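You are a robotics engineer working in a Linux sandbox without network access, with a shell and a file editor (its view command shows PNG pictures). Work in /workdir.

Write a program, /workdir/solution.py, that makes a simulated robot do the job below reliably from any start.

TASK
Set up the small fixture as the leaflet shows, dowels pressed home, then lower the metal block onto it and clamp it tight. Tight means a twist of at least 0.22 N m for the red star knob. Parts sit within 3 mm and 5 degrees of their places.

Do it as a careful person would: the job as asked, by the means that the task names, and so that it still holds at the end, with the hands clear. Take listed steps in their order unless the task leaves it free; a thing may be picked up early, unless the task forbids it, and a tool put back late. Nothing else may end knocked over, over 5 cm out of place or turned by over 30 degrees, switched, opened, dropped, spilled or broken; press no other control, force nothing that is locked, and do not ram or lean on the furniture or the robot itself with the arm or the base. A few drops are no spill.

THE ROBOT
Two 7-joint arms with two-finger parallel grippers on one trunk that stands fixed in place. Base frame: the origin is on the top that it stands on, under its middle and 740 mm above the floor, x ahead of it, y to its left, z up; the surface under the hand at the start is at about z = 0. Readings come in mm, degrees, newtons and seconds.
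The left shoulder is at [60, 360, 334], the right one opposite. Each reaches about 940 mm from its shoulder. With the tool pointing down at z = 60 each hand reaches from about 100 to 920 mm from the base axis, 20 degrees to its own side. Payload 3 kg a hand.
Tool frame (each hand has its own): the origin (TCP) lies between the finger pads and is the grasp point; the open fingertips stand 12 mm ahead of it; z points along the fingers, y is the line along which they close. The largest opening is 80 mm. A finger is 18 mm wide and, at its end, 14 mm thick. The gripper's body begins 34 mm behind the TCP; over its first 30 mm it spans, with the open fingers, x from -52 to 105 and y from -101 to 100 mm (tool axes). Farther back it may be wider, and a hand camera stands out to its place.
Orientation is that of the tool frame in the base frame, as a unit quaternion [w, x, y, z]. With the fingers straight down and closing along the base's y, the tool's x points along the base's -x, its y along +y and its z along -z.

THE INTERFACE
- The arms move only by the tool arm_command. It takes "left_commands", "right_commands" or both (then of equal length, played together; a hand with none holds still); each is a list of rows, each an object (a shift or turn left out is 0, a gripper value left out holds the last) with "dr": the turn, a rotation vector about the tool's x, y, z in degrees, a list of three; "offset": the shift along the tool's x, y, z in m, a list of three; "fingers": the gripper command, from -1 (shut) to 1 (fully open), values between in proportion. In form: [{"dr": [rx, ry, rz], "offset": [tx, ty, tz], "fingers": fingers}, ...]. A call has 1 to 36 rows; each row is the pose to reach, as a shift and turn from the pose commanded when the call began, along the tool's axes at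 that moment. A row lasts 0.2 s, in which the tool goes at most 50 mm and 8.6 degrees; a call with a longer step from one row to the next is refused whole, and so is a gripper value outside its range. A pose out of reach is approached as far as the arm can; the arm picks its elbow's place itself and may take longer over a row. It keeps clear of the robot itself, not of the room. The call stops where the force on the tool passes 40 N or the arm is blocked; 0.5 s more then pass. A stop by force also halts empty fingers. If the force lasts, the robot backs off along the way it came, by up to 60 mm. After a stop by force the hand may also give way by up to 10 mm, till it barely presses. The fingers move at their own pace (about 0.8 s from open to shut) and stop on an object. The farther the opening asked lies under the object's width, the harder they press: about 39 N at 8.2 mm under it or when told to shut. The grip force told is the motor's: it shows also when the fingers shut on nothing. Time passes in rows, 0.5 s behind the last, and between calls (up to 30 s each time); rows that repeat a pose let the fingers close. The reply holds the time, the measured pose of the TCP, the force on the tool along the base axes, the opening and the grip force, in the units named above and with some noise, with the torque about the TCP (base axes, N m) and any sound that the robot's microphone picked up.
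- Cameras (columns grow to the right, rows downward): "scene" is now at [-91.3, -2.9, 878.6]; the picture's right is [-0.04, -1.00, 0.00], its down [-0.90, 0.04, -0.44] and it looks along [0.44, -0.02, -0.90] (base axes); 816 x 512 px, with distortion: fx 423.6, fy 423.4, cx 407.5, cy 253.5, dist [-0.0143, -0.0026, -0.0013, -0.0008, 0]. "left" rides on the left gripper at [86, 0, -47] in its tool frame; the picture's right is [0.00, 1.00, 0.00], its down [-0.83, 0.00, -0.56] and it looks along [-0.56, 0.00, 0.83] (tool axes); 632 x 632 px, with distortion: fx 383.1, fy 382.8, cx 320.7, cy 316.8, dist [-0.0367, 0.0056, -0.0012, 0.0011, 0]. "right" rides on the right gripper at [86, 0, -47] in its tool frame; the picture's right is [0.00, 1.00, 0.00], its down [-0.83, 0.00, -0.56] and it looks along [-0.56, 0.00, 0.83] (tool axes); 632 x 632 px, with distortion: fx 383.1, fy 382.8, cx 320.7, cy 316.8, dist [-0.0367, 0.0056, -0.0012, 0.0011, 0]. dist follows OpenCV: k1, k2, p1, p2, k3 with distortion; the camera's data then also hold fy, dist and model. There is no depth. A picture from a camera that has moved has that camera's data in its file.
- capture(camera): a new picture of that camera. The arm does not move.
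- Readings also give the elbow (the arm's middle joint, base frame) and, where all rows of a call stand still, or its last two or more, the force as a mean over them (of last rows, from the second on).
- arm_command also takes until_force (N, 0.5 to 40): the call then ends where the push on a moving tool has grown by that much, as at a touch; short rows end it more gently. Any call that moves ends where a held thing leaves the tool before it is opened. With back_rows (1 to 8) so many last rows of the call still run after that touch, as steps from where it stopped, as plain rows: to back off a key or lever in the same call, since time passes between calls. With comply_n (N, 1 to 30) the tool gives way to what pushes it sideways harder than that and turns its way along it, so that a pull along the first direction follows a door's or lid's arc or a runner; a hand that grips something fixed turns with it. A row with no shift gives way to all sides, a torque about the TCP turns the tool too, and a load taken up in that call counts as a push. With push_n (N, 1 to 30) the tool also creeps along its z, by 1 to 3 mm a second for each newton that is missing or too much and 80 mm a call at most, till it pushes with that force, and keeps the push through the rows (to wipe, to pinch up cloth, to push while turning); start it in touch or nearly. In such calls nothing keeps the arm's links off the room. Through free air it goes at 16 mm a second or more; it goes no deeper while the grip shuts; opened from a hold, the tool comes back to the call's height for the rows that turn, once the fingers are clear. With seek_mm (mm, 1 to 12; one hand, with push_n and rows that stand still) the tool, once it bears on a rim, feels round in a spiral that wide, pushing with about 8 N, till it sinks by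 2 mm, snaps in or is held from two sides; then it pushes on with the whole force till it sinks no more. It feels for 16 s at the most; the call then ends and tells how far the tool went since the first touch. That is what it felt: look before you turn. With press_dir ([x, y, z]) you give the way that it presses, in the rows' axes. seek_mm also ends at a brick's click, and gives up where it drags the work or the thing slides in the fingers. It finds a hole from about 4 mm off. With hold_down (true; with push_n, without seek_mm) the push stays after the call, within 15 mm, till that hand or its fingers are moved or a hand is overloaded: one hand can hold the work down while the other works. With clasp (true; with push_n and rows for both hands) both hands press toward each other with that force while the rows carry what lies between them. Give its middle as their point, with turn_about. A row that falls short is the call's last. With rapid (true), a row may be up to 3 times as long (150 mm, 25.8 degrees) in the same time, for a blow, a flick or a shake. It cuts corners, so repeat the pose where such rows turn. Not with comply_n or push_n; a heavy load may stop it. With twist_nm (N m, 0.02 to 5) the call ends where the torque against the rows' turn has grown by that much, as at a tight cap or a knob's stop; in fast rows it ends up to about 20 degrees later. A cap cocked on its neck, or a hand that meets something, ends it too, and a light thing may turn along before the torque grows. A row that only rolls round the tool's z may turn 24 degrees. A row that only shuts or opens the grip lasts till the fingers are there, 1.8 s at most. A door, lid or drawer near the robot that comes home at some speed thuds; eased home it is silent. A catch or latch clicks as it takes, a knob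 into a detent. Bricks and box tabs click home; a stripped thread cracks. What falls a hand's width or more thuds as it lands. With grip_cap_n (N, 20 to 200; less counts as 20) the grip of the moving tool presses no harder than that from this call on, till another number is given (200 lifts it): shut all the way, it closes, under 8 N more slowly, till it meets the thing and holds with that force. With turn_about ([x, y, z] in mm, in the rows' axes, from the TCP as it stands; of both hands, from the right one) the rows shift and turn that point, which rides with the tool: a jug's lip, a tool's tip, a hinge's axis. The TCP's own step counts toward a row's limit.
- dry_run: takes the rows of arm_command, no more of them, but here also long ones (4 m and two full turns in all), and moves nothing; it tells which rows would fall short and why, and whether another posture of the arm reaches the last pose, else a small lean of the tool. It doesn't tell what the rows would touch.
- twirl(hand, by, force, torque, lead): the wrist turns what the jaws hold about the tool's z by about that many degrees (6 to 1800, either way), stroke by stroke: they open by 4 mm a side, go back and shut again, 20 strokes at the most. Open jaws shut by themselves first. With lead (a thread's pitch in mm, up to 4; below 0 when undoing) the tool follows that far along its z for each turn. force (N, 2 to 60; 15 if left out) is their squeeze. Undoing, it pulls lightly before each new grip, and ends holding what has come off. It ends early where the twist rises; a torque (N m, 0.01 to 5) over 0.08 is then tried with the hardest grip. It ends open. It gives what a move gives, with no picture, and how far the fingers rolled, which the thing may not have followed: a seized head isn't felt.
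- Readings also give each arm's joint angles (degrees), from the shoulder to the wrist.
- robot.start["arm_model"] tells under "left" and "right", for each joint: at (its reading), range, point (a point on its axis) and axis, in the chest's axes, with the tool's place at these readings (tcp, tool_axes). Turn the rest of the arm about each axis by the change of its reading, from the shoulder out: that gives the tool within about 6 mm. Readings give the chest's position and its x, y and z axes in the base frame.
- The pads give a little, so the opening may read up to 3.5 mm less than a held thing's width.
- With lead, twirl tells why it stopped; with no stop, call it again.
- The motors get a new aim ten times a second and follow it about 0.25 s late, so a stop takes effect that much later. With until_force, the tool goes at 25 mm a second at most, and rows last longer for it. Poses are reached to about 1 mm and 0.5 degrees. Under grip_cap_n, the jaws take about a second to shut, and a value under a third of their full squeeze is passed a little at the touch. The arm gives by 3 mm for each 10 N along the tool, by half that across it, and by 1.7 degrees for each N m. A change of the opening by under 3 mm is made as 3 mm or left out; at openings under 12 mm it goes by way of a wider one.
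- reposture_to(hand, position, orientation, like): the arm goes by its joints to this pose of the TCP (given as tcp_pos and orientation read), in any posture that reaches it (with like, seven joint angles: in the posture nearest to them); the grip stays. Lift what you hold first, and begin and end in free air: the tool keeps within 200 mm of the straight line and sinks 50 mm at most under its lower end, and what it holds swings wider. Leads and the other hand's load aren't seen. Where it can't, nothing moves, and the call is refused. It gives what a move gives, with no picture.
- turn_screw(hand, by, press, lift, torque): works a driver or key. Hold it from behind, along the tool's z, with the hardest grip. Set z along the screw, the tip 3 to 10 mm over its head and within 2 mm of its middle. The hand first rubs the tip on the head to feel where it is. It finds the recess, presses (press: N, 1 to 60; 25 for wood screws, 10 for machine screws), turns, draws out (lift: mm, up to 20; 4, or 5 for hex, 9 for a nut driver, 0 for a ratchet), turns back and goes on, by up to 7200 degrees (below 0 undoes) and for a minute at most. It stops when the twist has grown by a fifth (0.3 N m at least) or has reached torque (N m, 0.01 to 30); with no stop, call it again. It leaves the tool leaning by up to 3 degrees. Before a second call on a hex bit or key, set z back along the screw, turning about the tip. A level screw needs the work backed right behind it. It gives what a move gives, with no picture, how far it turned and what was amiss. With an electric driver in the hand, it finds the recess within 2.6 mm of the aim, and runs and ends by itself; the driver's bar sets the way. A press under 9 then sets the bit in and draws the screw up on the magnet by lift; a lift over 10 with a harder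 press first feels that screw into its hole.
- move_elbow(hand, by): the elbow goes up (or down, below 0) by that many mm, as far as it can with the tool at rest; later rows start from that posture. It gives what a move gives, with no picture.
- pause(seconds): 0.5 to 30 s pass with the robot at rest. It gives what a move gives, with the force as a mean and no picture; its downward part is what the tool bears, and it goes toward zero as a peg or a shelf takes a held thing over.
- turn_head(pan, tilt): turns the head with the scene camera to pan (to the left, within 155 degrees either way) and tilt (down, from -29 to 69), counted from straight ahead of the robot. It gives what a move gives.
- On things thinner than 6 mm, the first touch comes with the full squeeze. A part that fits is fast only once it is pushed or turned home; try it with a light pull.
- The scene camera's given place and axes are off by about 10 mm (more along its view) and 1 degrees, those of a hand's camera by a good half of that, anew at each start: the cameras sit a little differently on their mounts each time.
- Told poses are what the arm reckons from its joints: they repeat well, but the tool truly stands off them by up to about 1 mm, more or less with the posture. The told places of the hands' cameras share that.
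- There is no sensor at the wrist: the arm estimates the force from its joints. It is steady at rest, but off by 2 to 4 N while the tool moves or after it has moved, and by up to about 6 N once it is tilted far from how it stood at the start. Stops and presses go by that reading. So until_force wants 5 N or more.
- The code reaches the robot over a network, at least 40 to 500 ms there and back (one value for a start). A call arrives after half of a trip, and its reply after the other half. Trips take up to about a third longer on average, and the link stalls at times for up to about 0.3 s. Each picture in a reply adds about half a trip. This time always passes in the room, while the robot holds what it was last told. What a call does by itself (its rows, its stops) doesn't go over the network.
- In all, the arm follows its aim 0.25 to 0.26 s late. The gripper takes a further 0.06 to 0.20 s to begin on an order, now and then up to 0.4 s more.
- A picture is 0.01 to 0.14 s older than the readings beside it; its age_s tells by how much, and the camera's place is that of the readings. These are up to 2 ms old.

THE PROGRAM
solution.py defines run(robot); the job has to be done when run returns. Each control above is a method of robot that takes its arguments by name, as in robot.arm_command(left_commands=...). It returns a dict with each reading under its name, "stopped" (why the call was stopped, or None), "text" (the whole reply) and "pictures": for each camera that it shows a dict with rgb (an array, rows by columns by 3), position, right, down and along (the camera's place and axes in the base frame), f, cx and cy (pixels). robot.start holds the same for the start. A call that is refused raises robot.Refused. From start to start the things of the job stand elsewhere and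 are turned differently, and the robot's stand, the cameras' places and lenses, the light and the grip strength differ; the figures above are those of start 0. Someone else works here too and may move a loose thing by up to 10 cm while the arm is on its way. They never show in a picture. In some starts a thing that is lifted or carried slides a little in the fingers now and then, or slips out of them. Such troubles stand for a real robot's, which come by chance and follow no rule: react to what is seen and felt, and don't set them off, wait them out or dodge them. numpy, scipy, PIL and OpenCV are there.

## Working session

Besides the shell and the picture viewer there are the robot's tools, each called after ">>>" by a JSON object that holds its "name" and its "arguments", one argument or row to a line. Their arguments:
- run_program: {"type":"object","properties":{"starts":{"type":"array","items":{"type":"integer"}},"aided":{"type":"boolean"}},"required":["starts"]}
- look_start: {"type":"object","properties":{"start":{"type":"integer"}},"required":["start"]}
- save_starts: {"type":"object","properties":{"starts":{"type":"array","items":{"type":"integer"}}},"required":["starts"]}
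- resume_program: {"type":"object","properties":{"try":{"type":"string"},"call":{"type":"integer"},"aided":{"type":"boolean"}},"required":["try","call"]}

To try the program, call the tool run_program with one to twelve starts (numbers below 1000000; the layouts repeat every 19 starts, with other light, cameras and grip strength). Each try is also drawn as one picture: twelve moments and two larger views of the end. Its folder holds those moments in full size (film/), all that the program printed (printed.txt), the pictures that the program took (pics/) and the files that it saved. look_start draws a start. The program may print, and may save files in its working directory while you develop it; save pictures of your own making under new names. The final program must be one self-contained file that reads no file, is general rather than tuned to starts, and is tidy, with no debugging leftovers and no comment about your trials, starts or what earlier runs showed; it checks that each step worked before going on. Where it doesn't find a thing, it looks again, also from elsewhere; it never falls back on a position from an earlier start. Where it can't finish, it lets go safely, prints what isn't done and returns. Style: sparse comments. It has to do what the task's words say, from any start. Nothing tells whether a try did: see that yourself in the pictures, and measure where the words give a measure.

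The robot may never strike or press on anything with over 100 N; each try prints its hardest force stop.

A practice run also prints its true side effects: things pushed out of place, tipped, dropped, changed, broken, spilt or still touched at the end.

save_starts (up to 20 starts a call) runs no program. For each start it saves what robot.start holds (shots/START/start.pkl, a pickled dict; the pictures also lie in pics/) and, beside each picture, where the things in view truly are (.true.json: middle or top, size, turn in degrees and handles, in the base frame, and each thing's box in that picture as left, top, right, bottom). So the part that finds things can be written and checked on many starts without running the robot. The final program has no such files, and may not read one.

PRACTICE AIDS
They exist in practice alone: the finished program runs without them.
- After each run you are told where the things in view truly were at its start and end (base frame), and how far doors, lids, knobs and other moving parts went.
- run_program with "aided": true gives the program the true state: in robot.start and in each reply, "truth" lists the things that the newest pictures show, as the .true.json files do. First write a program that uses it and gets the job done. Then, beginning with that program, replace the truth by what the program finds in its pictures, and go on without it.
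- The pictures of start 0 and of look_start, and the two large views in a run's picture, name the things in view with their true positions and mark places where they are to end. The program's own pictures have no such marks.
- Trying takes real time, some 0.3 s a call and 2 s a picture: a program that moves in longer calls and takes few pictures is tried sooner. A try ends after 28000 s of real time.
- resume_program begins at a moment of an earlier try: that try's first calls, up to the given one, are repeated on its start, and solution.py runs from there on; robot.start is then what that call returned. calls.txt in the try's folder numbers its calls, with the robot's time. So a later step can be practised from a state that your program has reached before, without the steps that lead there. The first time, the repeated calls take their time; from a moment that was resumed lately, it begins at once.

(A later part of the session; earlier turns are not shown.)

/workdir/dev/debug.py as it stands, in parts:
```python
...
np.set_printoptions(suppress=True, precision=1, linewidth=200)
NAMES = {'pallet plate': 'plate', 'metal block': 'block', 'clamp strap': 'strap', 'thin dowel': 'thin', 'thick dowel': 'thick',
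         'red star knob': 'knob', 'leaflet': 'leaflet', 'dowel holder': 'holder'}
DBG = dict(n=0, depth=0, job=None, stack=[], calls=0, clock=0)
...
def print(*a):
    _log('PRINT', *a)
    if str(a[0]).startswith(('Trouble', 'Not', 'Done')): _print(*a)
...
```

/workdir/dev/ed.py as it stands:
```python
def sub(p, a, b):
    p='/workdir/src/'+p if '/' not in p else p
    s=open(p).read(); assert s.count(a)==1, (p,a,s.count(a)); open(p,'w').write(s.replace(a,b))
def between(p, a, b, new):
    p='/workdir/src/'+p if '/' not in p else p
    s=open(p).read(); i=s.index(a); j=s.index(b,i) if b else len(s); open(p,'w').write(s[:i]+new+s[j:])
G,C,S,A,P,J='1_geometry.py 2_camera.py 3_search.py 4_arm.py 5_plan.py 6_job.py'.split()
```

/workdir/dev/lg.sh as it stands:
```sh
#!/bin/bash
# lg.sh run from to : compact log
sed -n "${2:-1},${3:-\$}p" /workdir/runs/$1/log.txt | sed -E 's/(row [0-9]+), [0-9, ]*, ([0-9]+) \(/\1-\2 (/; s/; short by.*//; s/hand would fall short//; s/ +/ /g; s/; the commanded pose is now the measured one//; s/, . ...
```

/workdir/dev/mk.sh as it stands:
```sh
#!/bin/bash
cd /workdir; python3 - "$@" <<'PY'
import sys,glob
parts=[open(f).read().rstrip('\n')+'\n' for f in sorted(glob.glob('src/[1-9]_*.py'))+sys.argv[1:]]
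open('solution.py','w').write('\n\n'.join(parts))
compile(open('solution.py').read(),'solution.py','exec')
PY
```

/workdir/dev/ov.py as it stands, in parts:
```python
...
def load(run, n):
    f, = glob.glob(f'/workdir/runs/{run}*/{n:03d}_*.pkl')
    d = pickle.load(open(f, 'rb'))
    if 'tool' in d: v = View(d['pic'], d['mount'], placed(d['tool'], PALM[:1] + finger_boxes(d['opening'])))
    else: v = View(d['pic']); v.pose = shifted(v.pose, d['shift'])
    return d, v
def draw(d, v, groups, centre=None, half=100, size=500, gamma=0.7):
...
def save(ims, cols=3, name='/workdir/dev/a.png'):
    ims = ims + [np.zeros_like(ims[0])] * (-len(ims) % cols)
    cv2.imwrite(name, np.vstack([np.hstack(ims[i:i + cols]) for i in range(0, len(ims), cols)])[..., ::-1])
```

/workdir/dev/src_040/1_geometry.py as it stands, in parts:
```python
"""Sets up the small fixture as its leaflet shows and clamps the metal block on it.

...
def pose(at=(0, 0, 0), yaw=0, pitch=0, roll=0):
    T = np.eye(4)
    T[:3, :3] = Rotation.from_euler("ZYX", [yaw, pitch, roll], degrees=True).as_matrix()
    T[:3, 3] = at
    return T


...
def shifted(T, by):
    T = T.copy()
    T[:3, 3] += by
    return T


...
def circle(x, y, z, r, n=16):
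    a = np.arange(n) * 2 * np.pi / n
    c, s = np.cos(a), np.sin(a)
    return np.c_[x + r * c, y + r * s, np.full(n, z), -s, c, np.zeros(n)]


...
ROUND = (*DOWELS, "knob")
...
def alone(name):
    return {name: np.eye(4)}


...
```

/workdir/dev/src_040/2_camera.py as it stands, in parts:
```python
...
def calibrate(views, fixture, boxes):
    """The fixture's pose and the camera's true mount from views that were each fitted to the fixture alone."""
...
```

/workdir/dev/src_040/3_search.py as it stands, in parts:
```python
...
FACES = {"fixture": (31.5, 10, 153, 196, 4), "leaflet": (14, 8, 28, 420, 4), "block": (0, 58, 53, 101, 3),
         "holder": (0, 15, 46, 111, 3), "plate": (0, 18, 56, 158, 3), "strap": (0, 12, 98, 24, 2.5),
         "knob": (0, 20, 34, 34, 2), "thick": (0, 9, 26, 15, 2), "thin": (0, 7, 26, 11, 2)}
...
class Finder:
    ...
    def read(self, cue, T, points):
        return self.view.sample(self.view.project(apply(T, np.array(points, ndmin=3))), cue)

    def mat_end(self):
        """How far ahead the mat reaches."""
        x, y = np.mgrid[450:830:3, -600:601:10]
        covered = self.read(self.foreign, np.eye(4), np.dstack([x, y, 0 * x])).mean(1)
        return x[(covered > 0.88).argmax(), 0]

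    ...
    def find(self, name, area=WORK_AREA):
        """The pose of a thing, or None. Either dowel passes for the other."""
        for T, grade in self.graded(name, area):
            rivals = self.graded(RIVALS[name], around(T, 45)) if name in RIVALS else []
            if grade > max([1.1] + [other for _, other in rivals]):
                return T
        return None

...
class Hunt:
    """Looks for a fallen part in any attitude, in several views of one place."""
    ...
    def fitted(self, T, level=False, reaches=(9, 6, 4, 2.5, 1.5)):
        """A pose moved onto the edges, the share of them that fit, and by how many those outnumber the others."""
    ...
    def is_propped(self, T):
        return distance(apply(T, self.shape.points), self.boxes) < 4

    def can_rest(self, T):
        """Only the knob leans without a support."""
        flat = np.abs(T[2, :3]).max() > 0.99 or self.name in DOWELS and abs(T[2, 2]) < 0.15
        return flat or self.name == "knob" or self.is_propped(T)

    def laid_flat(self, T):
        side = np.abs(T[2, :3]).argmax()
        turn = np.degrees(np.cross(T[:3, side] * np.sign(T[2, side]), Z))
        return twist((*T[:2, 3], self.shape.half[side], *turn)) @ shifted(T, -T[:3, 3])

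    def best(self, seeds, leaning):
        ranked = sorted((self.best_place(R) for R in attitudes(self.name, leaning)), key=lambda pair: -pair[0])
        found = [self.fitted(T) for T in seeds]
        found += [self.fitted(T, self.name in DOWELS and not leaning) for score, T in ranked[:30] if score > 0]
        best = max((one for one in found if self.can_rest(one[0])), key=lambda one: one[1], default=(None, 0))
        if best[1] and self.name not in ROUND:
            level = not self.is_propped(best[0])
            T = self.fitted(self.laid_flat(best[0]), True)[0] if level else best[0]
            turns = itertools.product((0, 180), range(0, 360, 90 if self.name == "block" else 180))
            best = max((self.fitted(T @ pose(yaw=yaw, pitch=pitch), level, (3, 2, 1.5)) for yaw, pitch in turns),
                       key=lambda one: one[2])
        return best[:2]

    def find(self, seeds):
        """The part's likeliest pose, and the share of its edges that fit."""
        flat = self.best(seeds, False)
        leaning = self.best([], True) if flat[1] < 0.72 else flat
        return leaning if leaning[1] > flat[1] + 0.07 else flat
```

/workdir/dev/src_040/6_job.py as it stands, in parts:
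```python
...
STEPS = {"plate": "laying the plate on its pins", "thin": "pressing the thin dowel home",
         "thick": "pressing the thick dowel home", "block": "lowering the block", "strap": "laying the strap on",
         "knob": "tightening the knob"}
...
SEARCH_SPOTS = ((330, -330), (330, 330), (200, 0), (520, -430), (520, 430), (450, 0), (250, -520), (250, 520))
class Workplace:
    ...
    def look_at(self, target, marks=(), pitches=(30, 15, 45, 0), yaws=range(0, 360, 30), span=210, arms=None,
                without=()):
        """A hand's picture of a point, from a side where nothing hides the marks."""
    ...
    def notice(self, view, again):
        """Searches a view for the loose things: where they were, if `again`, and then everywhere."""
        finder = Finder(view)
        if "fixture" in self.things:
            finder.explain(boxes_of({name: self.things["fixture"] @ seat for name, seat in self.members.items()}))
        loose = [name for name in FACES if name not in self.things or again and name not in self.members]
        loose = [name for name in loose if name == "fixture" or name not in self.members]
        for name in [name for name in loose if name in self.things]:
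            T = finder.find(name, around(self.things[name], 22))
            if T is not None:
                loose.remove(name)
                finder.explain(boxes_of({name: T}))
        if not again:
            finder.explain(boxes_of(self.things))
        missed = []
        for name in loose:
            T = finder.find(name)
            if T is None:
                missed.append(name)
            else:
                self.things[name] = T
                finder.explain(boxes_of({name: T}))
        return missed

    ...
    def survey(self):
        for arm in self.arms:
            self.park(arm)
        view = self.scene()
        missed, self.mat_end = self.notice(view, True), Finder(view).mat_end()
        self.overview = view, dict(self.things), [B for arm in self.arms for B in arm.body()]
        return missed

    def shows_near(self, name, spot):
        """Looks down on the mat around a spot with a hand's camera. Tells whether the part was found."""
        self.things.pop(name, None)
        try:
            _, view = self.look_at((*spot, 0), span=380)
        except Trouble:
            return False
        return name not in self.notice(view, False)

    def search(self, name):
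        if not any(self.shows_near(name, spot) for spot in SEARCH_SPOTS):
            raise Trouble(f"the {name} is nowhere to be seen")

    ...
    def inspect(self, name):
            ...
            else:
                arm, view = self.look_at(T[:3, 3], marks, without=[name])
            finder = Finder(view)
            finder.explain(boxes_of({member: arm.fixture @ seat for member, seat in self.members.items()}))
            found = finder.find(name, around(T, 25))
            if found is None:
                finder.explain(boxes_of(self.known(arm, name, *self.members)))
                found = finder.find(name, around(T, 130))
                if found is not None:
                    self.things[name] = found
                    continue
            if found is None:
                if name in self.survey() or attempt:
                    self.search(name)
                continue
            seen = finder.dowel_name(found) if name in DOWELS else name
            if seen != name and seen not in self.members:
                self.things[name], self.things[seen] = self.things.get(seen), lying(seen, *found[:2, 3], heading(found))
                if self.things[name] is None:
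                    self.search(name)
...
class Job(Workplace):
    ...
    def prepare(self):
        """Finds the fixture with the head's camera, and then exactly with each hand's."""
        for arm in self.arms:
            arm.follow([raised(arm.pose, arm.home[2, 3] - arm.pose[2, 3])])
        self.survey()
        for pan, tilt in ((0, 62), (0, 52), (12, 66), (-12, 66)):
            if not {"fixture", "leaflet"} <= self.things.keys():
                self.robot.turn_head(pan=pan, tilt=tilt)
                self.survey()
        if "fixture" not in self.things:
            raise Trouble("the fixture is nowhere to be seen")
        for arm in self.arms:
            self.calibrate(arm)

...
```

View /workdir/runs/040_start78/film.png

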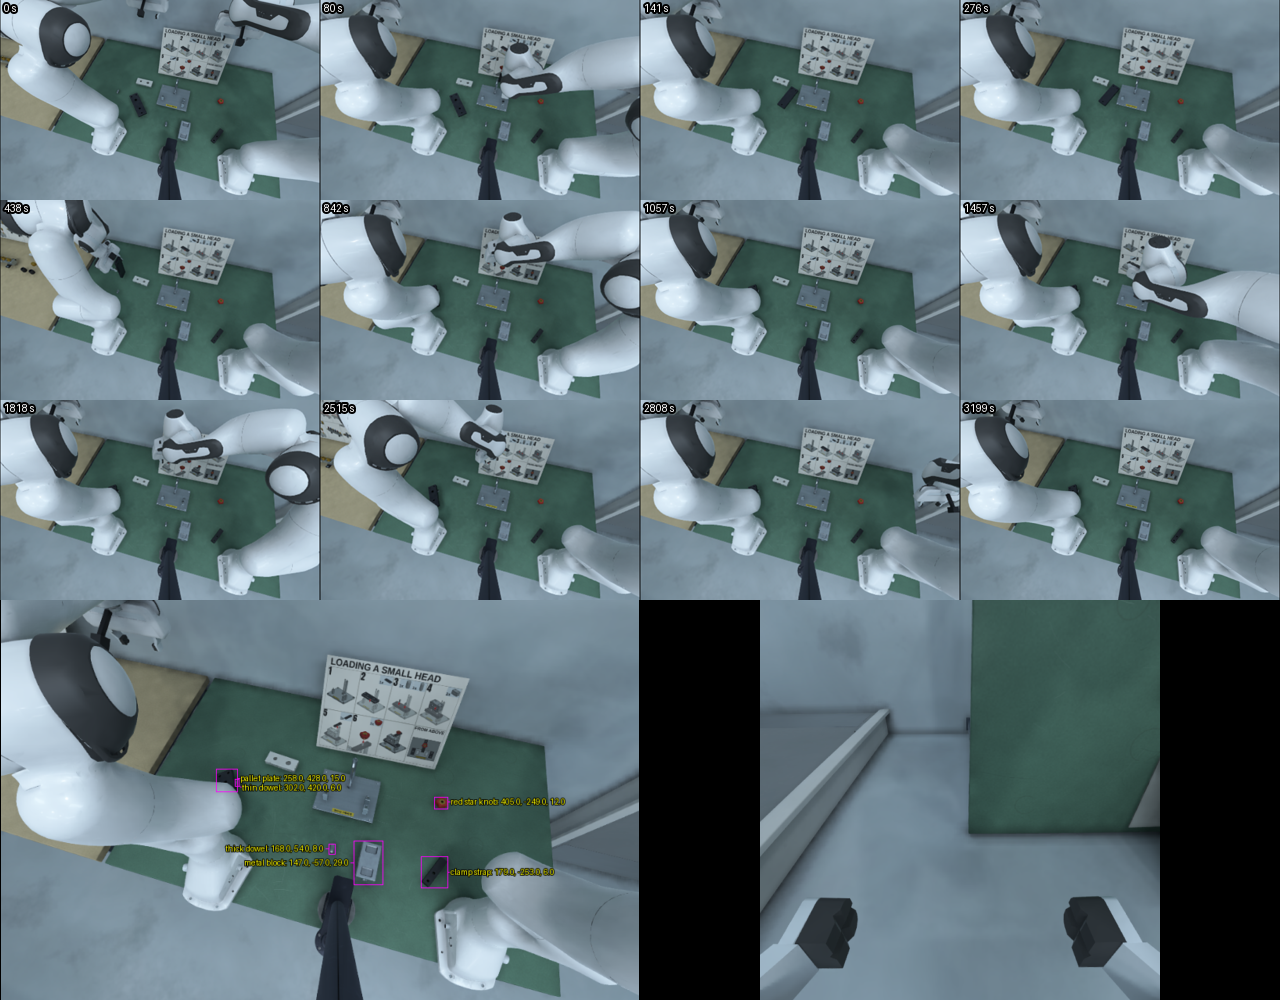

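```bash
cd /workdir && W=170 dev/lg.sh 040_start65 40 125; W=170 dev/lg.sh 040_start65 190 280; cd dev; python3 - <<'E'
from ov import *
for n in (33,34):
    d,v=load('040_start78',n); print({k:T[:3,3].round() for k,T in d['things'].items()})
E
```

```text
pic 010 scene #50 ([254.0, 324.0, 9.0], -164.0, 0)
= []
#53 t94 l [320. 326.9 121.2] f [-1.6 -1.3 -0.2] o 80.1 q [-26 5 30 150 1 70 4] 
pic 011 left #54 ([254.0, 324.0, 9.0], -164.0, 0)
<[253.5 323.7 9.1] y-73.5>
#56 t101 l [429.3 618.1 399.7] f [-3.5 -1.7 -0.8] o 80.1 q [-42 -19 6 129 2 70 -37] 
> pick right plate <[253.5 323.7 9.1] y-73.5>
#59 t103 r [ 429.3 -618.8 399.7] f [0.4 1.7 0. ] o 72.0 q [-32 -19 -3 129 -1 70 -34] 
#61 t111 r [331.1 -4. 192.8] f [-0.5 2.1 -1. ] o 72.0 q [ 3 -1 48 141 10 48 33] 
#62 t115 r [281.7 331.8 65. ] f [0.4 0.8 0.2] o 72.0 q [ 47 64 35 68 -22 66 62] 
pic 012 right #63 ([254.0, 324.0, 9.0], -164.0, 0)
fit plate [ 0.5 -1.8 0.3] [-0. 0. -0.8] q 0.94 at [254. 321.9 9.4]
#64 t118 r [282.8 330. 38.4] f [-1.2 1. -2.1] o 72.0 q [ 48 66 34 67 -22 64 62] {'until_force': 10} 
#65 t119 r [282.5 329.9 20.1] f [ 0.6 1.2 -2. ] o 72.0 q [ 48 68 33 66 -22 62 62] {'until_force': 10} 
#66 t121 r [282.9 330. 15.7] f [ 0.7 1.8 -0.8] o 72.0 q [ 49 68 33 65 -22 63 62] {'until_force': 10} 
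pic 013 right #67 ([254.0, 324.0, 9.0], -164.0, 0)
fit plate [-0.1 0.2 0.2] [-0. -0. 0.] q 0.70 at [253.9 322.1 9.5]
#68 t122 r [283.1 330. 16. ] f [ 1.1 0.5 -2.2] o 56.0 q [ 49 68 33 65 -22 63 62] 
#69 t124 r [283.4 330.4 41.7] f [ 0. 0.2 -2. ] o 21.8 q [ 48 66 34 67 -21 64 62] stopped in row 6 (right hand): the held thing left the tool
PRINT Trouble: the plate was not lifted
> recover plate
#70 t126 pause r [283.1 330.3 41.5] f [ 0.5 1.6 -1.3] o 0.0 q [ 48 66 34 67 -21 64 62] {'seconds': 0.5} 
#71 t127 pause r [283.1 330.3 41.4] f [ 0.6 1.5 -1.3] o 0.0 q [ 48 66 34 67 -21 64 62] {'seconds': 0.5} 
#72 t129 r [283.2 330.3 101.6] f [-0.4 0. -1.6] o 0.0 q [ 47 60 35 69 -19 68 62] 
> mount plate
> set_right plate
> locate plate
#74 t137 r [ 490.2 -332.7 322.2] f [-0.2 1.2 -0.6] o 0.0 q [-15 -18 18 138 6 64 -6] 
#75 t141 r [ 427.5 -617.8 400.5] f [ 1. 1.4 -2. ] o 0.0 q [-30 -20 -4 129 -2 70 -34] 
pic 014 scene #76 ([255.0, 324.0, 9.0], -162.0, 0)
= []
> hunt plate [253.5 323.7 9.1] list
#79 t148 l [282.6 323.7 235.6] f [-1.1 -1.3 0.4] o 80.1 q [-22 -35 29 162 16 82 -8] 
pic 015 left #80 ([255.0, 324.0, 9.0], -162.0, 0)
#83 t154 l [381.3 284.7 210. ] f [-2.3 0.6 -0.7] o 80.1 q [ 12 -27 1 166 1 42 -135] 
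#84 t157 l [370.6 280.8 198.9] f [-2.2 -1.6 0.7] o 80.1 q [ 21 -21 -6 160 -4 52 -182] 
pic 016 left #85 ([255.0, 324.0, 9.0], -162.0, 0)
#88 t161 l [370.6 366.2 198. ] f [-1.8 -1.9 0.3] o 80.1 q [ 9 -23 -13 162 -1 52 -161] 
pic 017 left #89 ([255.0, 324.0, 9.0], -162.0, 0)
PRINT best False <[253.9 323.1 9. ] y-71.4> [ -0. -0. 100.] q 0.96
= (<[253.9 323.1 9. ] y-71.4>, 0.9626016260162602)
= <[253.9 323.1 9. ] y-71.4>
> bring plate
> inspect plate
#91 t173 l [425.5 598.7 400.7] f [-0.7 -0.2 0. ] o 80.1 q [-29 -22 -4 132 -1 70 -44] 
#92 t175 l [428.8 618.5 399.5] f [-2.5 -0.6 0.6] o 80.1 q [-31 -19 -4 129 -1 70 -34] 
pic 018 scene #93 ([255.0, 324.0, 9.0], -162.0, 0)
= []
#96 t183 l [321.4 322.7 120.7] f [-0.5 -1.4 1.4] o 80.1 q [-16 5 21 150 2 70 4] 
pic 019 left #97 ([255.0, 324.0, 9.0], -162.0, 0)
<[254.4 324.4 9.1] y-71.5>
#99 t188 l [428.2 618.7 399.8] f [-2.6 -1.2 -1.7] o 80.1 q [-32 -20 -2 129 -1 70 -34] 
> pick right plate <[254.4 324.4 9.1] y-71.5>
#102 t191 r [ 427.6 -617.6 400.4] f [ 0.7 0.9 -1.5] o 72.5 q [-30 -20 -4 129 -2 70 -34] 
#104 t199 r [337.6 9.8 188.2] f [ 0.7 0.9 -0.1] o 72.5 q [ 2 -2 52 144 2 37 40] 
#105 t204 r [290.9 335.9 63.9] f [-0.1 1.2 -0.4] o 72.5 q [ 47 59 34 77 -36 54 71] 
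pic 020 right #106 ([255.0, 324.0, 9.0], -162.0, 0)
fit plate [ 0.2 -1.8 0.4] [ 0. 0. -0.8] q 0.96 at [254.6 322.6 9.5]
#107 t206 r [290.6 334.8 36. ] f [ 0.7 1.8 -0.2] o 72.5 q [ 48 62 33 76 -37 53 71] {'until_force': 10} 
#108 t208 r [290.8 334.1 18.6] f [-0.6 1.3 -1. ] o 72.5 q [ 49 64 32 75 -37 52 71] {'until_force': 10} 
#109 t209 r [291.4 333.5 14.5] f [-0.4 1.2 -0.8] o 72.5 q [ 48 64 32 75 -37 51 71] {'until_force': 10} 
pic 021 right #110 ([255.0, 324.0, 9.0], -162.0, 0)
fit plate [-0. -0. -0.2] [0. 0. 0.] q 0.70 at [254.6 322.6 9.4]
#111 t210 r [291.4 333.5 14.6] f [-1.1 -0.1 -0.6] o 56.0 q [ 48 64 32 75 -37 51 71] 
#112 t212 r [291.2 333.9 39.5] f [ 0.5 2. -5. ] o 56.0 q [ 48 61 32 77 -36 52 71] 
grip [38.4 -0. 5.4] [ 0.7 0. -100. ]
= (right, <[ 0. 0. 59.] y-0.0>)
> lower right <[ 0. 0. 59.] y-0.0>
#114 t214 r [368.6 243.8 59.9] f [ 0. 0.1 -1.3] o 4.5 q [ 32 52 36 94 -38 47 54] stopped in row 7 (right hand): the held thing left the tool
PRINT Trouble: the right arm was stopped on its way: stopped in row 7 (right hand): the held thing left the tool
> recover plate
#115 t216 pause r [368.1 244. 59.9] f [ 0. 0.8 -1.3] o 0.0 q [ 32 52 36 94 -38 47 54] {'seconds': 0.5} 
#116 t217 pause r [368.1 244. 59.9] f [ 0.1 0.8 -1.3] o 0.0 q [ 32 52 36 94 -38 47 54] {'seconds': 0.5} 
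#117 t219 r [368.6 243.3 119.7] f [ 0.1 1.8 -1.5] o 0.0 q [ 30 46 39 95 -34 52 52] 
> mount plate
> set_right plate
> locate plate
#119 t227 r [ 476.2 -467.9 352.6] f [ 1.4 1. -0.7] o 0.0 q [-29 -22 14 138 6 63 -26] 
#120 t230 r [ 429.2 -618.4 399.4] f [ 0.4 1.1 -1.9] o 0.0 q [-38 -19 3 129 1 70 -36] 
pic 022 scene #121 ([299.0, 283.0, 9.0], -162.0, 0)
= ['thin']
> hunt plate [298.8 287. 9. ] list
#124 t238 l [325.9 277.7 235.2] f [-1.4 -1. 1.1] o 80.1 q [ -9 -23 27 153 7 78 -10] 
PRINT measure [ 0.1 -0.4 0.6]
> mount thin
> bring thin
> inspect thin
#176 t355 r [ 440.6 -555.1 374.9] f [-0.4 1.1 -0.8] o 66.1 q [-54 -24 24 135 9 69 -47] 
#177 t357 r [ 429.3 -618.6 399.9] f [-1.2 2.4 -1.5] o 66.1 q [-60 -21 22 129 8 71 -42] 
#178 t358 repost r [ 429.3 -618.6 400.1] f [ 0.2 1.5 -0.5] o 66.1 q [-46 -20 10 129 4 70 -38] 
#179 t359 repost r [ 428.6 -618.3 400. ] f [-0.2 0.5 -1.7] o 66.1 q [-36 -19 1 129 0 70 -35] 
pic 032 scene #180
= ['thin']
#183 t367 l [430.6 304.2 132.4] f [-1.2 -0.2 1.4] o 80.1 q [-13 8 19 140 2 62 6] 
pic 033 left #184
#186 t373 l [428.1 617.1 401.3] f [-1.8 -1.2 -0.5] o 80.1 q [-31 -20 -4 129 -1 70 -34] 
pic 034 scene #187
= ['thin']
> search thin
#189 t376 r [ 428.6 -618.2 400. ] f [-0.3 1. -0.4] o 80.1 q [-36 -19 1 129 0 70 -36] 
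#191 t380 r [ 353.1 -330.4 295.3] f [-0.7 2.1 -1.7] o 80.1 q [-20 -25 23 145 8 88 -4] 
pic 035 right #192
#194 t385 r [ 428.2 -618.7 399.6] f [-0.5 2.8 0. ] o 80.1 q [-34 -19 -1 129 0 70 -35] 
#197 t390 l [353.8 329.7 294.2] f [-0.6 0.3 1.8] o 80.1 q [-16 -24 20 146 8 87 -3] 
pic 036 left #198 ([624.0, 181.0, 8.0], -46.0, 99)
#201 t397 l [594.7 242.4 118.1] f [-2.8 0.8 0.5] o 80.1 q [-18 21 27 132 89 26 43] 
pic 037 left #202 ([624.0, 181.0, 8.0], -46.0, 99)
#205 t399 l [590.5 240.1 117.9] f [-2.1 0.6 0.3] o 80.1 q [-18 20 27 133 91 26 41] 
pic 038 left #206 ([624.0, 181.0, 8.0], -46.0, 99)
#208 t408 l [427.7 617.5 398.8] f [-2.5 -0.9 0.5] o 80.1 q [-31 -20 -4 130 -1 70 -34] 
#209 t409 l [428.5 618.7 400.4] f [-3. -0.9 0.4] o 80.1 q [-31 -19 -4 129 -1 70 -34] 
#212 t418 r [390.7 39.3 191.5] f [ 0.6 0.8 -1.4] o 80.1 q [ 4 21 43 118 5 65 44] 
#213 t420 r [388.6 121.5 134.2] f [-1.4 2.6 -0.9] o 80.1 q [ 15 39 39 104 0 64 51] 
pic 039 right #214 ([624.0, 181.0, 8.0], -46.0, 99)
PRINT Trouble: the thin is not seen well
> recover thin
#215 t421 pause r [388.6 121.4 134.3] f [-1.4 2.5 -0.9] o 80.1 q [ 15 39 39 104 0 64 51] {'seconds': 0.5} 
#216 t422 pause r [388.6 121.4 134.3] f [-1.5 2.6 -0.9] o 80.1 q [ 15 39 39 104 0 64 51] {'seconds': 0.5} 
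#217 t424 r [388.4 121.6 194. ] f [-0.4 1.8 -2.2] o 80.1 q [ 14 33 41 103 3 70 52] 
> mount thin
> set_right thin
> locate thin
#219 t433 r [ 436.4 -568.7 391.3] f [-0.3 1.7 -0.6] o 80.1 q [-32 -22 3 132 0 71 -29] 
#220 t434 r [ 429.2 -618.3 399.6] f [ 0.2 2.1 -2. ] o 80.1 q [-34 -19 -1 129 0 70 -35] 
pic 040 scene #221 ([624.0, 181.0, 8.0], -46.0, 99)
= ['thin']
> hunt thin [623.8 182. 8. ] list
#224 t441 l [575.7 222.8 139.3] f [-3.5 -0.9 -0.5] o 80.1 q [ -4 14 18 138 4 18 -30] 
pic 041 left #225 ([624.0, 181.0, 8.0], -46.0, 99)
#228 t448 l [599.1 214.6 228.2] f [-3.5 -0.6 0.8] o 80.1 q [ -14 9 30 126 -7 43 -167] 
#229 t452 l [605.8 212.5 150.1] f [-3.9 0.7 -0.3] o 80.1 q [ -61 47 66 133 -53 17 -199] 
pic 042 left #230 ([624.0, 181.0, 8.0], -46.0, 99)
PRINT best False <[624.5 179.4 7.3] y41.8> [-99.1 0.4 -13.5] q 0.53
PRINT best True <[624.9 179.2 9.1] y65.7> [-93.4 -4.5 35.4] q 0.47
= (<[624.5 179.4 7.3] y41.8>, 0.5345735027223231)
= <[624.5 179.4 7.3] y41.8>
> bring thin
> inspect thin
#232 t463 l [497. 463.2 317.5] f [-1.5 -0.8 -0.4] o 80.1 q [-134 28 125 137 -26 63 -84] 
#233 t467 l [428.5 617.1 400.4] f [-2.4 -0.3 1.2] o 80.1 q [-145 40 124 127 -33 80 -7] 
#234 t468 move_e l [428.6 617.4 400.6] f [-2.3 -0.6 1.4] o 80.1 q [-163 29 136 128 -21 74 -17] {'by': 400} left hand out of reach, approached as far as the arm can: row 1
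#235 t470 repost l [440.2 606.5 317.3] f [-2.1 -0.4 1. ] o 80.1 q [-142 24 114 128 -20 74 -18] 
#236 t471 repost l [436.8 599. 258.7] f [-2.3 -1.4 -0.3] o 80.1 q [-126 15 97 129 -15 73 -22] 
#237 t472 repost l [428. 603. 234.2] f [ 0. -0.6 -1.3] o 80.1 q [-110 9 80 129 -13 72 -24] 
#238 t474 repost l [424.1 612.6 244.5] f [0. 0.1 0.4] o 80.1 q [-88 1 57 129 -9 72 -28] 
#239 t475 repost l [426.8 621. 284. ] f [-1.5 -0.8 0.1] o 80.1 q [-69 -5 36 129 -6 71 -30] 
#240 t477 repost l [429.8 621.7 341.2] f [-0.7 -0.6 -0.2] o 80.1 q [-54 -13 20 129 -3 71 -32] 
#241 t478 repost l [428.4 617.5 399.8] f [-2.8 -0.8 0.1] o 80.1 q [-35 -20 0 129 0 70 -35] 
pic 043 scene #242 ([624.0, 181.0, 8.0], -46.0, 99)
= ['thin']
#245 t488 l [592.7 237.2 121.2] f [-1.1 1.1 -0.2] o 80.1 q [-20 21 30 133 90 25 42] 
#246 t488 l [590.8 236.7 119.9] f [-1. 1. -0.4] o 80.1 q [-20 21 30 133 90 25 42] 
pic 044 left #247 ([624.0, 181.0, 8.0], -46.0, 99)
#249 t497 l [428.2 618.1 399.7] f [-2.6 -1.1 0.1] o 80.1 q [-35 -20 0 129 0 70 -35] 
#250 t498 l [429.4 618.4 399.8] f [-2.9 -1. 0.6] o 80.1 q [-35 -19 0 129 0 70 -35] 
#253 t507 r [391.6 35.7 194. ] f [-0.6 1. -0.1] o 80.1 q [ 3 21 44 119 5 65 44] 
#254 t509 r [385.1 117.6 134.6] f [-0.3 3.1 -1.4] o 80.1 q [ 14 38 40 105 0 63 51] 
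pic 045 right #255 ([624.0, 181.0, 8.0], -46.0, 99)
#257 t517 r [ 459.3 -523.5 372.5] f [-0.3 1.8 -0.5] o 80.1 q [-30 -20 8 132 1 71 -24] 
#258 t519 r [ 428.6 -618.3 400.8] f [-0.3 1.5 0.4] o 80.1 q [-36 -20 1 129 0 70 -35] 
#261 t528 l [590.7 239.1 122.3] f [-3.1 -0.2 0.3] o 80.1 q [-20 20 30 133 89 26 43] 
#262 t528 l [590.3 238.9 119.9] f [-3. -0.3 -0.2] o 80.1 q [-20 20 30 133 90 25 42] 
pic 046 left #263 ([624.0, 181.0, 8.0], -46.0, 99)
#265 t537 l [429.8 619. 399.5] f [-3.2 0.4 0.3] o 80.1 q [-35 -19 0 129 0 70 -35] 
#266 t538 l [429. 617.7 400.2] f [-2.6 1.6 -0.7] o 80.1 q [-35 -19 0 129 0 70 -35] 
#269 t547 r [390.1 36.3 193. ] f [ 1.2 2. -1.5] o 80.1 q [ 2 21 45 119 5 65 44] 
#270 t549 r [385.8 116.5 134. ] f [-1.4 1.1 -0.3] o 80.1 q [ 14 38 40 105 0 63 52] 
pic 047 right #271 ([624.0, 181.0, 8.0], -46.0, 99)
PRINT Trouble: the thin is not seen well
> recover thin
{'fixture': array([324.,  49.,  -0.]), 'leaflet': array([531.,  -1.,  -0.]), 'block': array([144., -60.,  29.]), 'holder': array([424., 304.,   8.]), 'strap': array([ 179., -257.,    6.]), 'knob': array([ 409., -252.,   12.]), 'thick': array([166.,  53.,   8.]), 'thin': array([495., 520.,   6.]), 'plate': array([440., 441.,  79.])}
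{'fixture': array([324.,  49.,  -0.]), 'leaflet': array([531.,  -1.,  -0.]), 'block': array([144., -60.,  29.]), 'holder': array([424., 304.,   8.]), 'strap': array([ 179., -257.,    6.]), 'knob': array([ 409., -252.,   12.]), 'thick': array([166.,  53.,   8.]), 'thin': array([495., 520.,   6.]), 'plate': array([271., 436.,  28.])}
```

```bash
cd /workdir/dev; python3 - <<'E'
from ov import *
ims=[]
for n in (37,41,42):
    d,v=load('040_start65',n); ims.append(draw(d,v,[],np.array([624,181,8.]),130,430))
for n in (35,36,37):
    d,v=load('040_start78',n); ims.append(draw(d,v,[],np.array([258,428,15.]),220,430))
d,v=load('040_start78',34); ims.append(draw(d,v,[(alone('thin'),d['things']['thin'],(255,0,0))],np.array([400,450,0.]),90,430))
d,v=load('040_start65',22); ims.append(draw(d,v,[(alone('thin'),d['things']['thin'],(255,0,0))],np.array([450,250,0.]),110,430))
print(d['things']['thin'][:3,3], [t for t in d['truth'] if 'thin' in t['name']])
d,v=load('040_start65',18); ims.append(draw(d,v,[(alone('thin'),d['things']['thin'],(255,0,0))],np.array([450,250,0.]),110,430))
print(d['things']['thin'][:3,3], [t for t in d['truth'] if 'thin' in t['name']])
save(ims)
E
```

```text
[393.2  305.55   6.  ] [{'name': 'thin dowel', 'centre': [624.0, 181.0, 8.0], 'size': [12.0, 12.0, 28.0], 'yaw': -46.0, 'tilt': 99, 'foot_top_z': [-2.0, 17.0]}]
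[394.1  310.23   6.  ] [{'name': 'thin dowel', 'centre': [389.0, 305.0, 6.0], 'size': [12.0, 12.0, 28.0], 'yaw': -118.0, 'tilt': 90, 'foot_top_z': [0.0, 12.0]}]
```

View /workdir/dev/a.png

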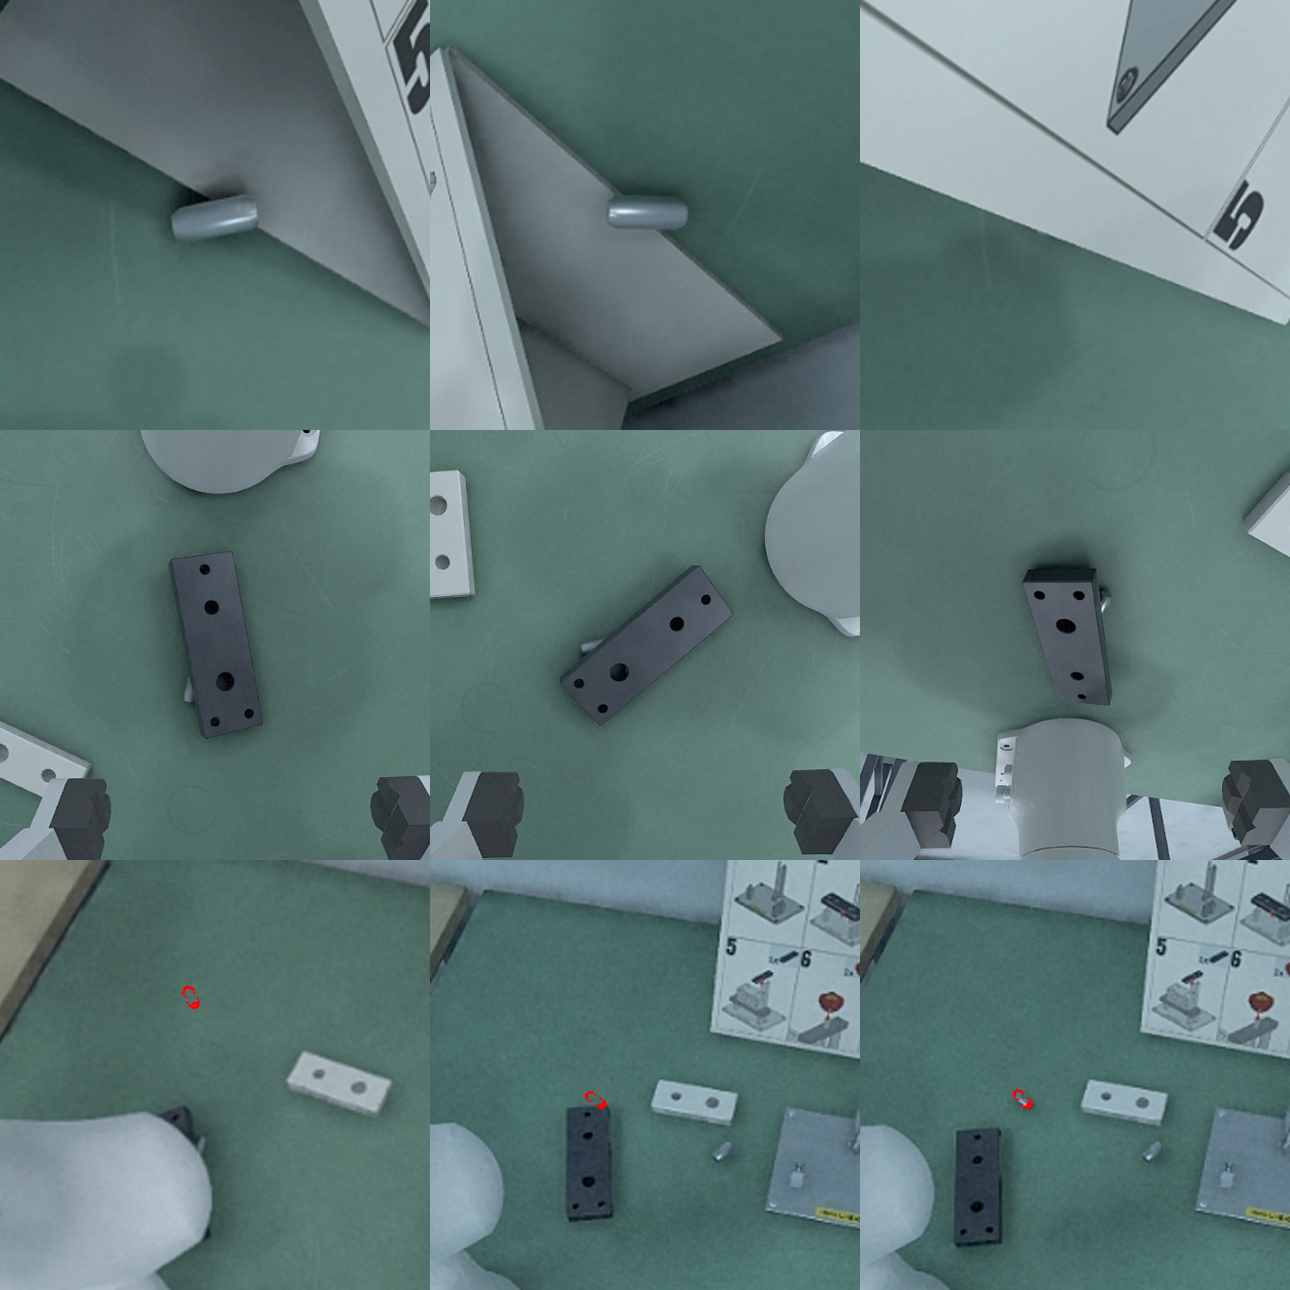

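```bash
cd /workdir && PYTHONPATH=dev python3 - <<'E'
from ed import *
sub(J,'''        for name in loose:
            T = finder.find(name)
            if T is None:
''','''        for name in loose:
            gone = name not in self.things or name in self.fallen or finder.is_bare(self.things[name][:3, 3])
            T = finder.find(name) if gone else None
            if T is None:
''')
sub(J,'''"""Searches a view for the loose things: where they were, if `again`, and then everywhere."""''',
'''"""Searches a view for the loose things: where they were, if `again`, and everywhere if they have gone."""''')
sub(S,'''    def mat_end(self):''','''    def is_bare(self, point):
        return self.read(self.foreign, pose(point), circle(0, 0, 0, 8)[:, :3]).mean() < 0.15

    def mat_end(self):''')
sub(J,'''                if found is not None:
                    self.things[name] = found
                    continue
''','''                if found is not None and norm((found - T)[:3, 3]) > 25:
                    self.things[name] = found
                    continue
''')
sub(J,'''        for arm in self.arms:
            self.calibrate(arm)
''','''        for arm in self.arms:
            self.calibrate(arm)
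        for spot in SEARCH_SPOTS:
            if FACES.keys() - self.things.keys():
                self.look_over(spot)
''')
sub(J,'''"""Finds the fixture with the head's camera, and then exactly with each hand's."""''','''"""Finds the things with the head's camera; then the fixture, and what was hidden, with the hands'."""''')
between(J,'    def shows_near(self, name, spot):','    def search(self, name):','''    def look_over(self, spot):
        """Looks down on the mat around a spot with a hand's camera, for the things that are missing."""
        with contextlib.suppress(Trouble):
            self.notice(self.look_at((*spot, 0), span=380)[1], False)

    def shows_near(self, name, spot):
        self.things.pop(name, None)
        self.look_over(spot)
        return name in self.things

''')
between(S,'        best = max((one for one in found if self.can_rest','            turns = itertools.product((0, 180)','''        found = [one for one in found if one[1] > 0.7 or self.can_rest(one[0])]
        best = max(found, key=lambda one: one[1], default=(None, 0))
        if best[1] and self.name not in ROUND:
            flat = self.fitted(self.laid_flat(best[0]), True)
            level = flat[1] > best[1] - 0.15 and not self.is_propped(best[0])
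            T = flat[0] if level else best[0]
''')
E
cat > dev/t60.py <<'E'
# re-runs logged hunts offline
import re,sys,time
from ov import *
NAMES={'pallet plate':'plate','metal block':'block','clamp strap':'strap','thin dowel':'thin','thick dowel':'thick','red star knob':'knob'}
def hunts(run):
    L=open(f'/workdir/runs/{run}/log.txt').read().split('\n'); out=[]
    for i,l in enumerate(L):
        m=re.search(r'> hunt (\w+) \[(.*?)\]',l)
        if not m: continue
        pics=[]
        for k in L[i+1:]:
            if k.strip().startswith('= ('): res=k.strip(); break
            p=re.search(r'pic (\d+) (left|right)',k)
            if p: pics.append(int(p[1]))
        out.append((m[1],np.array(m[2].split(),float),pics,res))
    return out
only=sys.argv[1].split(',')
for run in sys.argv[2:]:
    run,_,lim=run.partition(':')
    for name,spot,pics,res in hunts(run)[:int(lim or 6)]:
        if name not in only or len(pics)<2: continue
        views=[]
        for n in pics:
            d,v=load(run,n); v.pose=shifted(v.pose,(d['things']['fixture']-d['fixture'])[:3,3]); views.append(v)
        things={k:T for k,T in d['things'].items() if k!=name}; things.update({m:things['fixture']@s for m,s in d['members'].items()})
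        T,q=Hunt(views,name,spot,things).find([])
        tr=[(t['centre'],t['yaw'],t['tilt']) for t in d['truth'] if NAMES.get(t['name'])==name]
        print(run,name,pics[0],'now',None if T is None else (T[:3,3].round(1),(T[2,:3]*100).round()),round(q,2),'| was',res[3:60],'| true',tr,flush=True)
E
cd dev; (timeout 550 python3 t60.py plate,block,strap 040_start78:5 040_start65:2 040_start75 > /tmp/h1.txt 2>&1 &) ; timeout 550 python3 t60.py plate,block,strap 040_start81 040_start109 038_start65 038_start66 038_start109 038_start58 038_start62 038_start64 038_start67 038_start68 038_start69 038_start72 038_start73; cat /tmp/h1.txt
```

```text
040_start81 block 46 now (array([239. , -99.9,  29.5]), array([ -1.,  -0., 100.])) 0.76 | was <[239.  -99.9  29.5] y-164.7>, 0.7605890129978944) | true [([239.0, -99.0, 29.0], 105.0, 0)]
040_start78 plate 15 now (array([310. , 211.2,   9. ]), array([  -0.,   -0., -100.])) 0.87 | was <[310.  211.2   9. ] y71.0>, 0.8742632612966601) | true [([311.0, 212.0, 9.0], -19.0, 180)]
```

```bash
cd /workdir/dev; timeout 500 python3 t60.py plate,block,strap $(ls ../runs | grep -E '^(031|034|027)_' | tr '\n' ' '); cat /tmp/h1.txt
```

```text
040_start78 plate 15 now (array([310. , 211.2,   9. ]), array([  -0.,   -0., -100.])) 0.87 | was <[310.  211.2   9. ] y71.0>, 0.8742632612966601) | true [([311.0, 212.0, 9.0], -19.0, 180)]
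040_start78 plate 21 now (array([330.6, 208.4,   9. ]), array([   0.,   -0., -100.])) 0.85 | was <[330.6 208.4   9. ] y68.6>, 0.8490196078431372) | true []Traceback (most recent call last):
  File "/workdir/dev/t60.py", line 24, in <module>
    d,v=load(run,n); v.pose=shifted(v.pose,(d['things']['fixture']-d['fixture'])[:3,3]); views.append(v)
        ~~~~^^^^^^^
  File "/workdir/dev/ov.py", line 9, in load
    f, = glob.glob(f'/workdir/runs/{run}*/{n:03d}_*.pkl')
    ^^
ValueError: too many values to unpack (expected 1)
```

```bash
cd /workdir/dev; pgrep -af t60; cat /tmp/h1.txt; sed -i "s#f, = glob.glob(f'/workdir/runs/{run}\*/{n:03d}_\*.pkl')#f, = glob.glob(f'/workdir/runs/{run}/{n:03d}_*.pkl') or glob.glob(f'/workdir/runs/{run}*/{n:03d}_*.pkl')#" ov.py; timeout 520 python3 t60.py plate,block,strap $(ls ../runs | grep -E '^(031|034|027)_' | tr '\n' ' '); cat /tmp/h1.txt
```

```text
12343 timeout 550 python3 t60.py plate,block,strap 040_start78:5 040_start65:2 040_start75
040_start78 plate 15 now (array([310. , 211.2,   9. ]), array([  -0.,   -0., -100.])) 0.87 | was <[310.  211.2   9. ] y71.0>, 0.8742632612966601) | true [([311.0, 212.0, 9.0], -19.0, 180)]
040_start78 plate 21 now (array([330.6, 208.4,   9. ]), array([   0.,   -0., -100.])) 0.85 | was <[330.6 208.4   9. ] y68.6>, 0.8490196078431372) | true []
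027_start2 plate 15 now (array([277.3, 225.5,   9. ]), array([ -0.,  -0., 100.])) 0.94 | was <[277.9 225.6   8.9] y120.2>, 0.9391447368421053) | true [([279.0, 227.0, 9.0], 30.0, 0)]
027_start30 plate 16 now (array([300.2, -98.6,  29.2]), array([ 98.,  -0., -18.])) 0.45 | was <[ 326.  -100.3   59. ] y-0.3>, 0.9227272727272728) | true [([325.0, -100.0, 59.0], -90.0, 0)]
031_start41 plate 15 now (array([293.3, 183.5,   9. ]), array([  0.,   0., 100.])) 0.88 | was <[289.2 183.2   8.7] y-88.6>, 0.7673667205169629) | true [([294.0, 184.0, 9.0], -179.0, 0)]
031_start41 strap 71 now (array([ 230.4, -277.3,    6. ]), array([ -0.,  -0., 100.])) 0.85 | was <[ 230.3 -277.4    5.1] y98.6>, 0.7962566844919786) | true [([231.0, -277.0, 6.0], 8.0, 0)]
031_start52 plate 14 now (array([166.1, 152.7,   9. ]), array([  0.,  -0., 100.])) 0.88 | was <[165.4 152.2   8.2] y-123.9>, 0.8951612903225807) | true [([166.0, 152.0, 9.0], 146.0, 0)]
031_start53 plate 14 now (array([342.4, 301. ,   9. ]), array([  0.,  -0., 100.])) 0.94 | was <[341.7 301.1   8.4] y5.1>, 0.9594813614262561) | true [([343.0, 300.0, 9.0], -85.0, 0)]
031_start54 plate 16 now (array([332.9,  49.5,  67.6]), array([-21.,   2.,  98.])) 0.87 | was <[332.8  49.5  67.5] y-4.4>, 0.8451410658307211) | true [([332.0, 51.0, 67.0], -95.0, 12)]
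031_start54 plate 22 now (array([352. ,  52.2,  21.2]), array([ 44.,   1., -90.])) 0.44 | was <[325.6  48.8  58.9] y0.4>, 0.9289805865118698) | true [([325.0, 50.0, 59.0], -90.0, 0)]
034_start58 plate 15 now (array([190.6, 177.8,   9. ]), array([  0.,   0., 100.])) 0.76 | was <[184.2 173.9  15.2] y-95.1>, 0.6368) | true [([190.0, 180.0, 9.0], 174.0, 0)]
034_start58 plate 20 now (array([190.7, 178. ,   9. ]), array([ -0.,   0., 100.])) 0.83 | was <[183.8 173.9  13.6] y-95.3>, 0.6338709677419355) | true [([190.0, 180.0, 9.0], 174.0, 0)]
034_start58 plate 25 now (array([190.7, 177.8,   9. ]), array([ -0.,  -0., 100.])) 0.8 | was <[184.  173.7  14.8] y-95.3>, 0.6532258064516129) | true [([190.0, 180.0, 9.0], 174.0, 0)]
034_start58 plate 30 now (array([190.6, 177.8,   9. ]), array([ -0.,   0., 100.])) 0.81 | was <[184.  173.7  15. ] y-95.3>, 0.6564516129032258) | true [([190.0, 180.0, 9.0], 174.0, 0)]
034_start58 plate 35 now (array([190.8, 177.8,   9. ]), array([  0.,   0., 100.])) 0.81 | was <[184.2 173.7  15. ] y-95.2>, 0.6612903225806451) | true [([190.0, 180.0, 9.0], 174.0, 0)]
034_start58 plate 40 now (array([190.7, 177.8,   9. ]), array([ -0.,   0., 100.])) 0.82 | was <[184.2 173.7  15.6] y-95.3>, 0.6580645161290323) | true [([190.0, 180.0, 9.0], 174.0, 0)]
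034_start60 plate 15 now (array([299.4,  89.4,   9. ]), array([  0.,  -0., 100.])) 0.84 | was <[299.5  89.3   9.3] y-72.7>, 0.8582802547770699) | true [([299.0, 89.0, 9.0], -162.0, 0)]
034_start60 block 41 now (array([ 347.4, -346.1,   29. ]), array([ -0.,   0., 100.])) 0.81 | was <[ 347.6 -346.1   29.3] y-170.8>, 0.812007874015748) | true [([346.0, -346.0, 29.0], 100.0, 0)]
034_start60 strap 54 now (array([ 232. , -276.6,    6. ]), array([ -0.,  -0., 100.])) 0.92 | was <[ 231.9 -276.4    6.5] y97.2>, 0.9371561739449878) | true [([231.0, -277.0, 6.0], 8.0, 0)]
034_start60 strap 65 now (array([ 486. , -406.6,    6. ]), array([  0.,   0., 100.])) 0.97 | was <[ 486.1 -406.5    6.6] y18.1>, 0.9453551912568307) | true [([485.0, -406.0, 6.0], -71.0, 0)]
034_start60 strap 73 now (array([ 478.7, -364.9,    6. ]), array([  0.,   0., 100.])) 0.97 | was <[ 478.7 -365.     6.5] y10.1>, 0.9479452054794522) | true [([478.0, -365.0, 6.0], -79.0, 0)]
040_start78 plate 15 now (array([310. , 211.2,   9. ]), array([  -0.,   -0., -100.])) 0.87 | was <[310.  211.2   9. ] y71.0>, 0.8742632612966601) | true [([311.0, 212.0, 9.0], -19.0, 180)]
040_start78 plate 21 now (array([330.6, 208.4,   9. ]), array([   0.,   -0., -100.])) 0.85 | was <[330.6 208.4   9. ] y68.6>, 0.8490196078431372) | true []
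040_start78 plate 28 now (array([434. , 389.6,  37.6]), array([-99.,  -7.,  -9.])) 0.19 | was <[440.3 440.6  79. ] y175.2>, 0.8265060240963855) | true [([442.0, 441.0, 79.0], 90.0, 90)]
040_start78 plate 35 now (array([256. , 427.2,  15.8]), array([-25.,  -0.,  97.])) 0.89 | was <[258.6 412.5  28. ] y119.4>, 0.32653061224489793) | true [([258.0, 428.0, 15.0], 30.0, 14)]
040_start78 plate 38 now (array([256.7, 427.2,  15.5]), array([-25.,  -0.,  97.])) 0.95 | was <[221.4 386.4  79. ] y23.6>, 0.24671916010498687) | true [([258.0, 428.0, 15.0], 30.0, 14)]
040_start65 plate 15 now (array([253.9, 323.1,   9. ]), array([ -0.,  -0., 100.])) 0.96 | was <[253.9 323.1   9. ] y-71.4>, 0.9626016260162602) | true [([255.0, 324.0, 9.0], -162.0, 0)]
040_start65 plate 23 now (array([298.3, 282.3,   9. ]), array([ -0.,  -0., 100.])) 0.91 | was <[298.3 282.3   9. ] y-72.0>, 0.9157723577235773) | true [([299.0, 283.0, 9.0], -162.0, 0)]
```

```bash
cd /workdir; pkill -f t60.py; ls runs/040_start65/*.st runs/040_start78/*.st; dev/mk.sh dev/debug.py; f=$(ls runs/040_start65/state_thin_*.st | sort -t_ -k4 -n | head -1); echo "/workdir/$f" > dev/resume.txt; cat dev/resume.txt
```

```text
runs/040_start65/state_plate_117.st
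runs/040_start65/state_plate_47.st
runs/040_start65/state_plate_72.st
runs/040_start65/state_thin_174.st
runs/040_start65/state_thin_217.st
runs/040_start65/state_thin_274.st
runs/040_start65/state_thin_325.st
runs/040_start65/state_thin_374.st
runs/040_start65/state_thin_390.st
runs/040_start65/state_thin_463.st
runs/040_start78/state_plate_115.st
runs/040_start78/state_plate_355.st
runs/040_start78/state_plate_46.st
runs/040_start78/state_plate_498.st
runs/040_start78/state_plate_645.st
runs/040_start78/state_plate_71.st
runs/040_start78/state_plate_790.st
/workdir/runs/040_start65/state_thin_174.st
```

>>> {"name": "resume_program", "arguments": {
  "try": "040_start65",
  "call": 174,
  "aided": true
}}

```text
start 65: the program ran to its end; ended at 1005 s after 304 calls; force stops 0; side effects: none; picture: runs/041_start65/film.png
truly, at the start (base frame, mm): pallet plate middle [254.0, 324.0, 9.0], turned -164.0 degrees; metal block middle [237.0, -273.0, 29.0], turned 59.0 degrees; clamp strap middle [390.0, -306.0, 6.0], turned -46.0 degrees; thin dowel middle [389.0, 305.0, 6.0], turned -118.0 degrees; thick dowel middle [349.0, 117.0, 8.0], turned 151.0 degrees; red star knob middle [496.0, -272.0, 12.0], turned 96.0 degrees; leaflet middle [631.0, -35.0, 133.0], turned -90.0 degrees; dowel holder middle [415.0, 170.0, 8.0], turned -90.0 degrees
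truly, at the end (base frame, mm): pallet plate middle [325.0, -50.0, 59.0], turned -90.0 degrees; metal block middle [237.0, -273.0, 29.0], turned 59.0 degrees; clamp strap middle [390.0, -306.0, 6.0], turned -46.0 degrees; thin dowel middle [624.0, 181.0, 8.0], turned -46.0 degrees; thick dowel middle [350.0, 120.0, 8.0], turned 60.0 degrees; red star knob middle [496.0, -272.0, 12.0], turned 96.0 degrees
Trouble: the thin is not seen well
Trouble: the thin is not seen well
Trouble: the fingers met something beside the thin
Trouble: the thin was not gripped well
Trouble: the thin is not seen well
Trouble: the fingers met something beside the thin
Trouble: the fingers met something beside the thin
Not done: pressing the thin dowel home, pressing the thick dowel home, lowering the block, laying the strap on, tightening the knob
```

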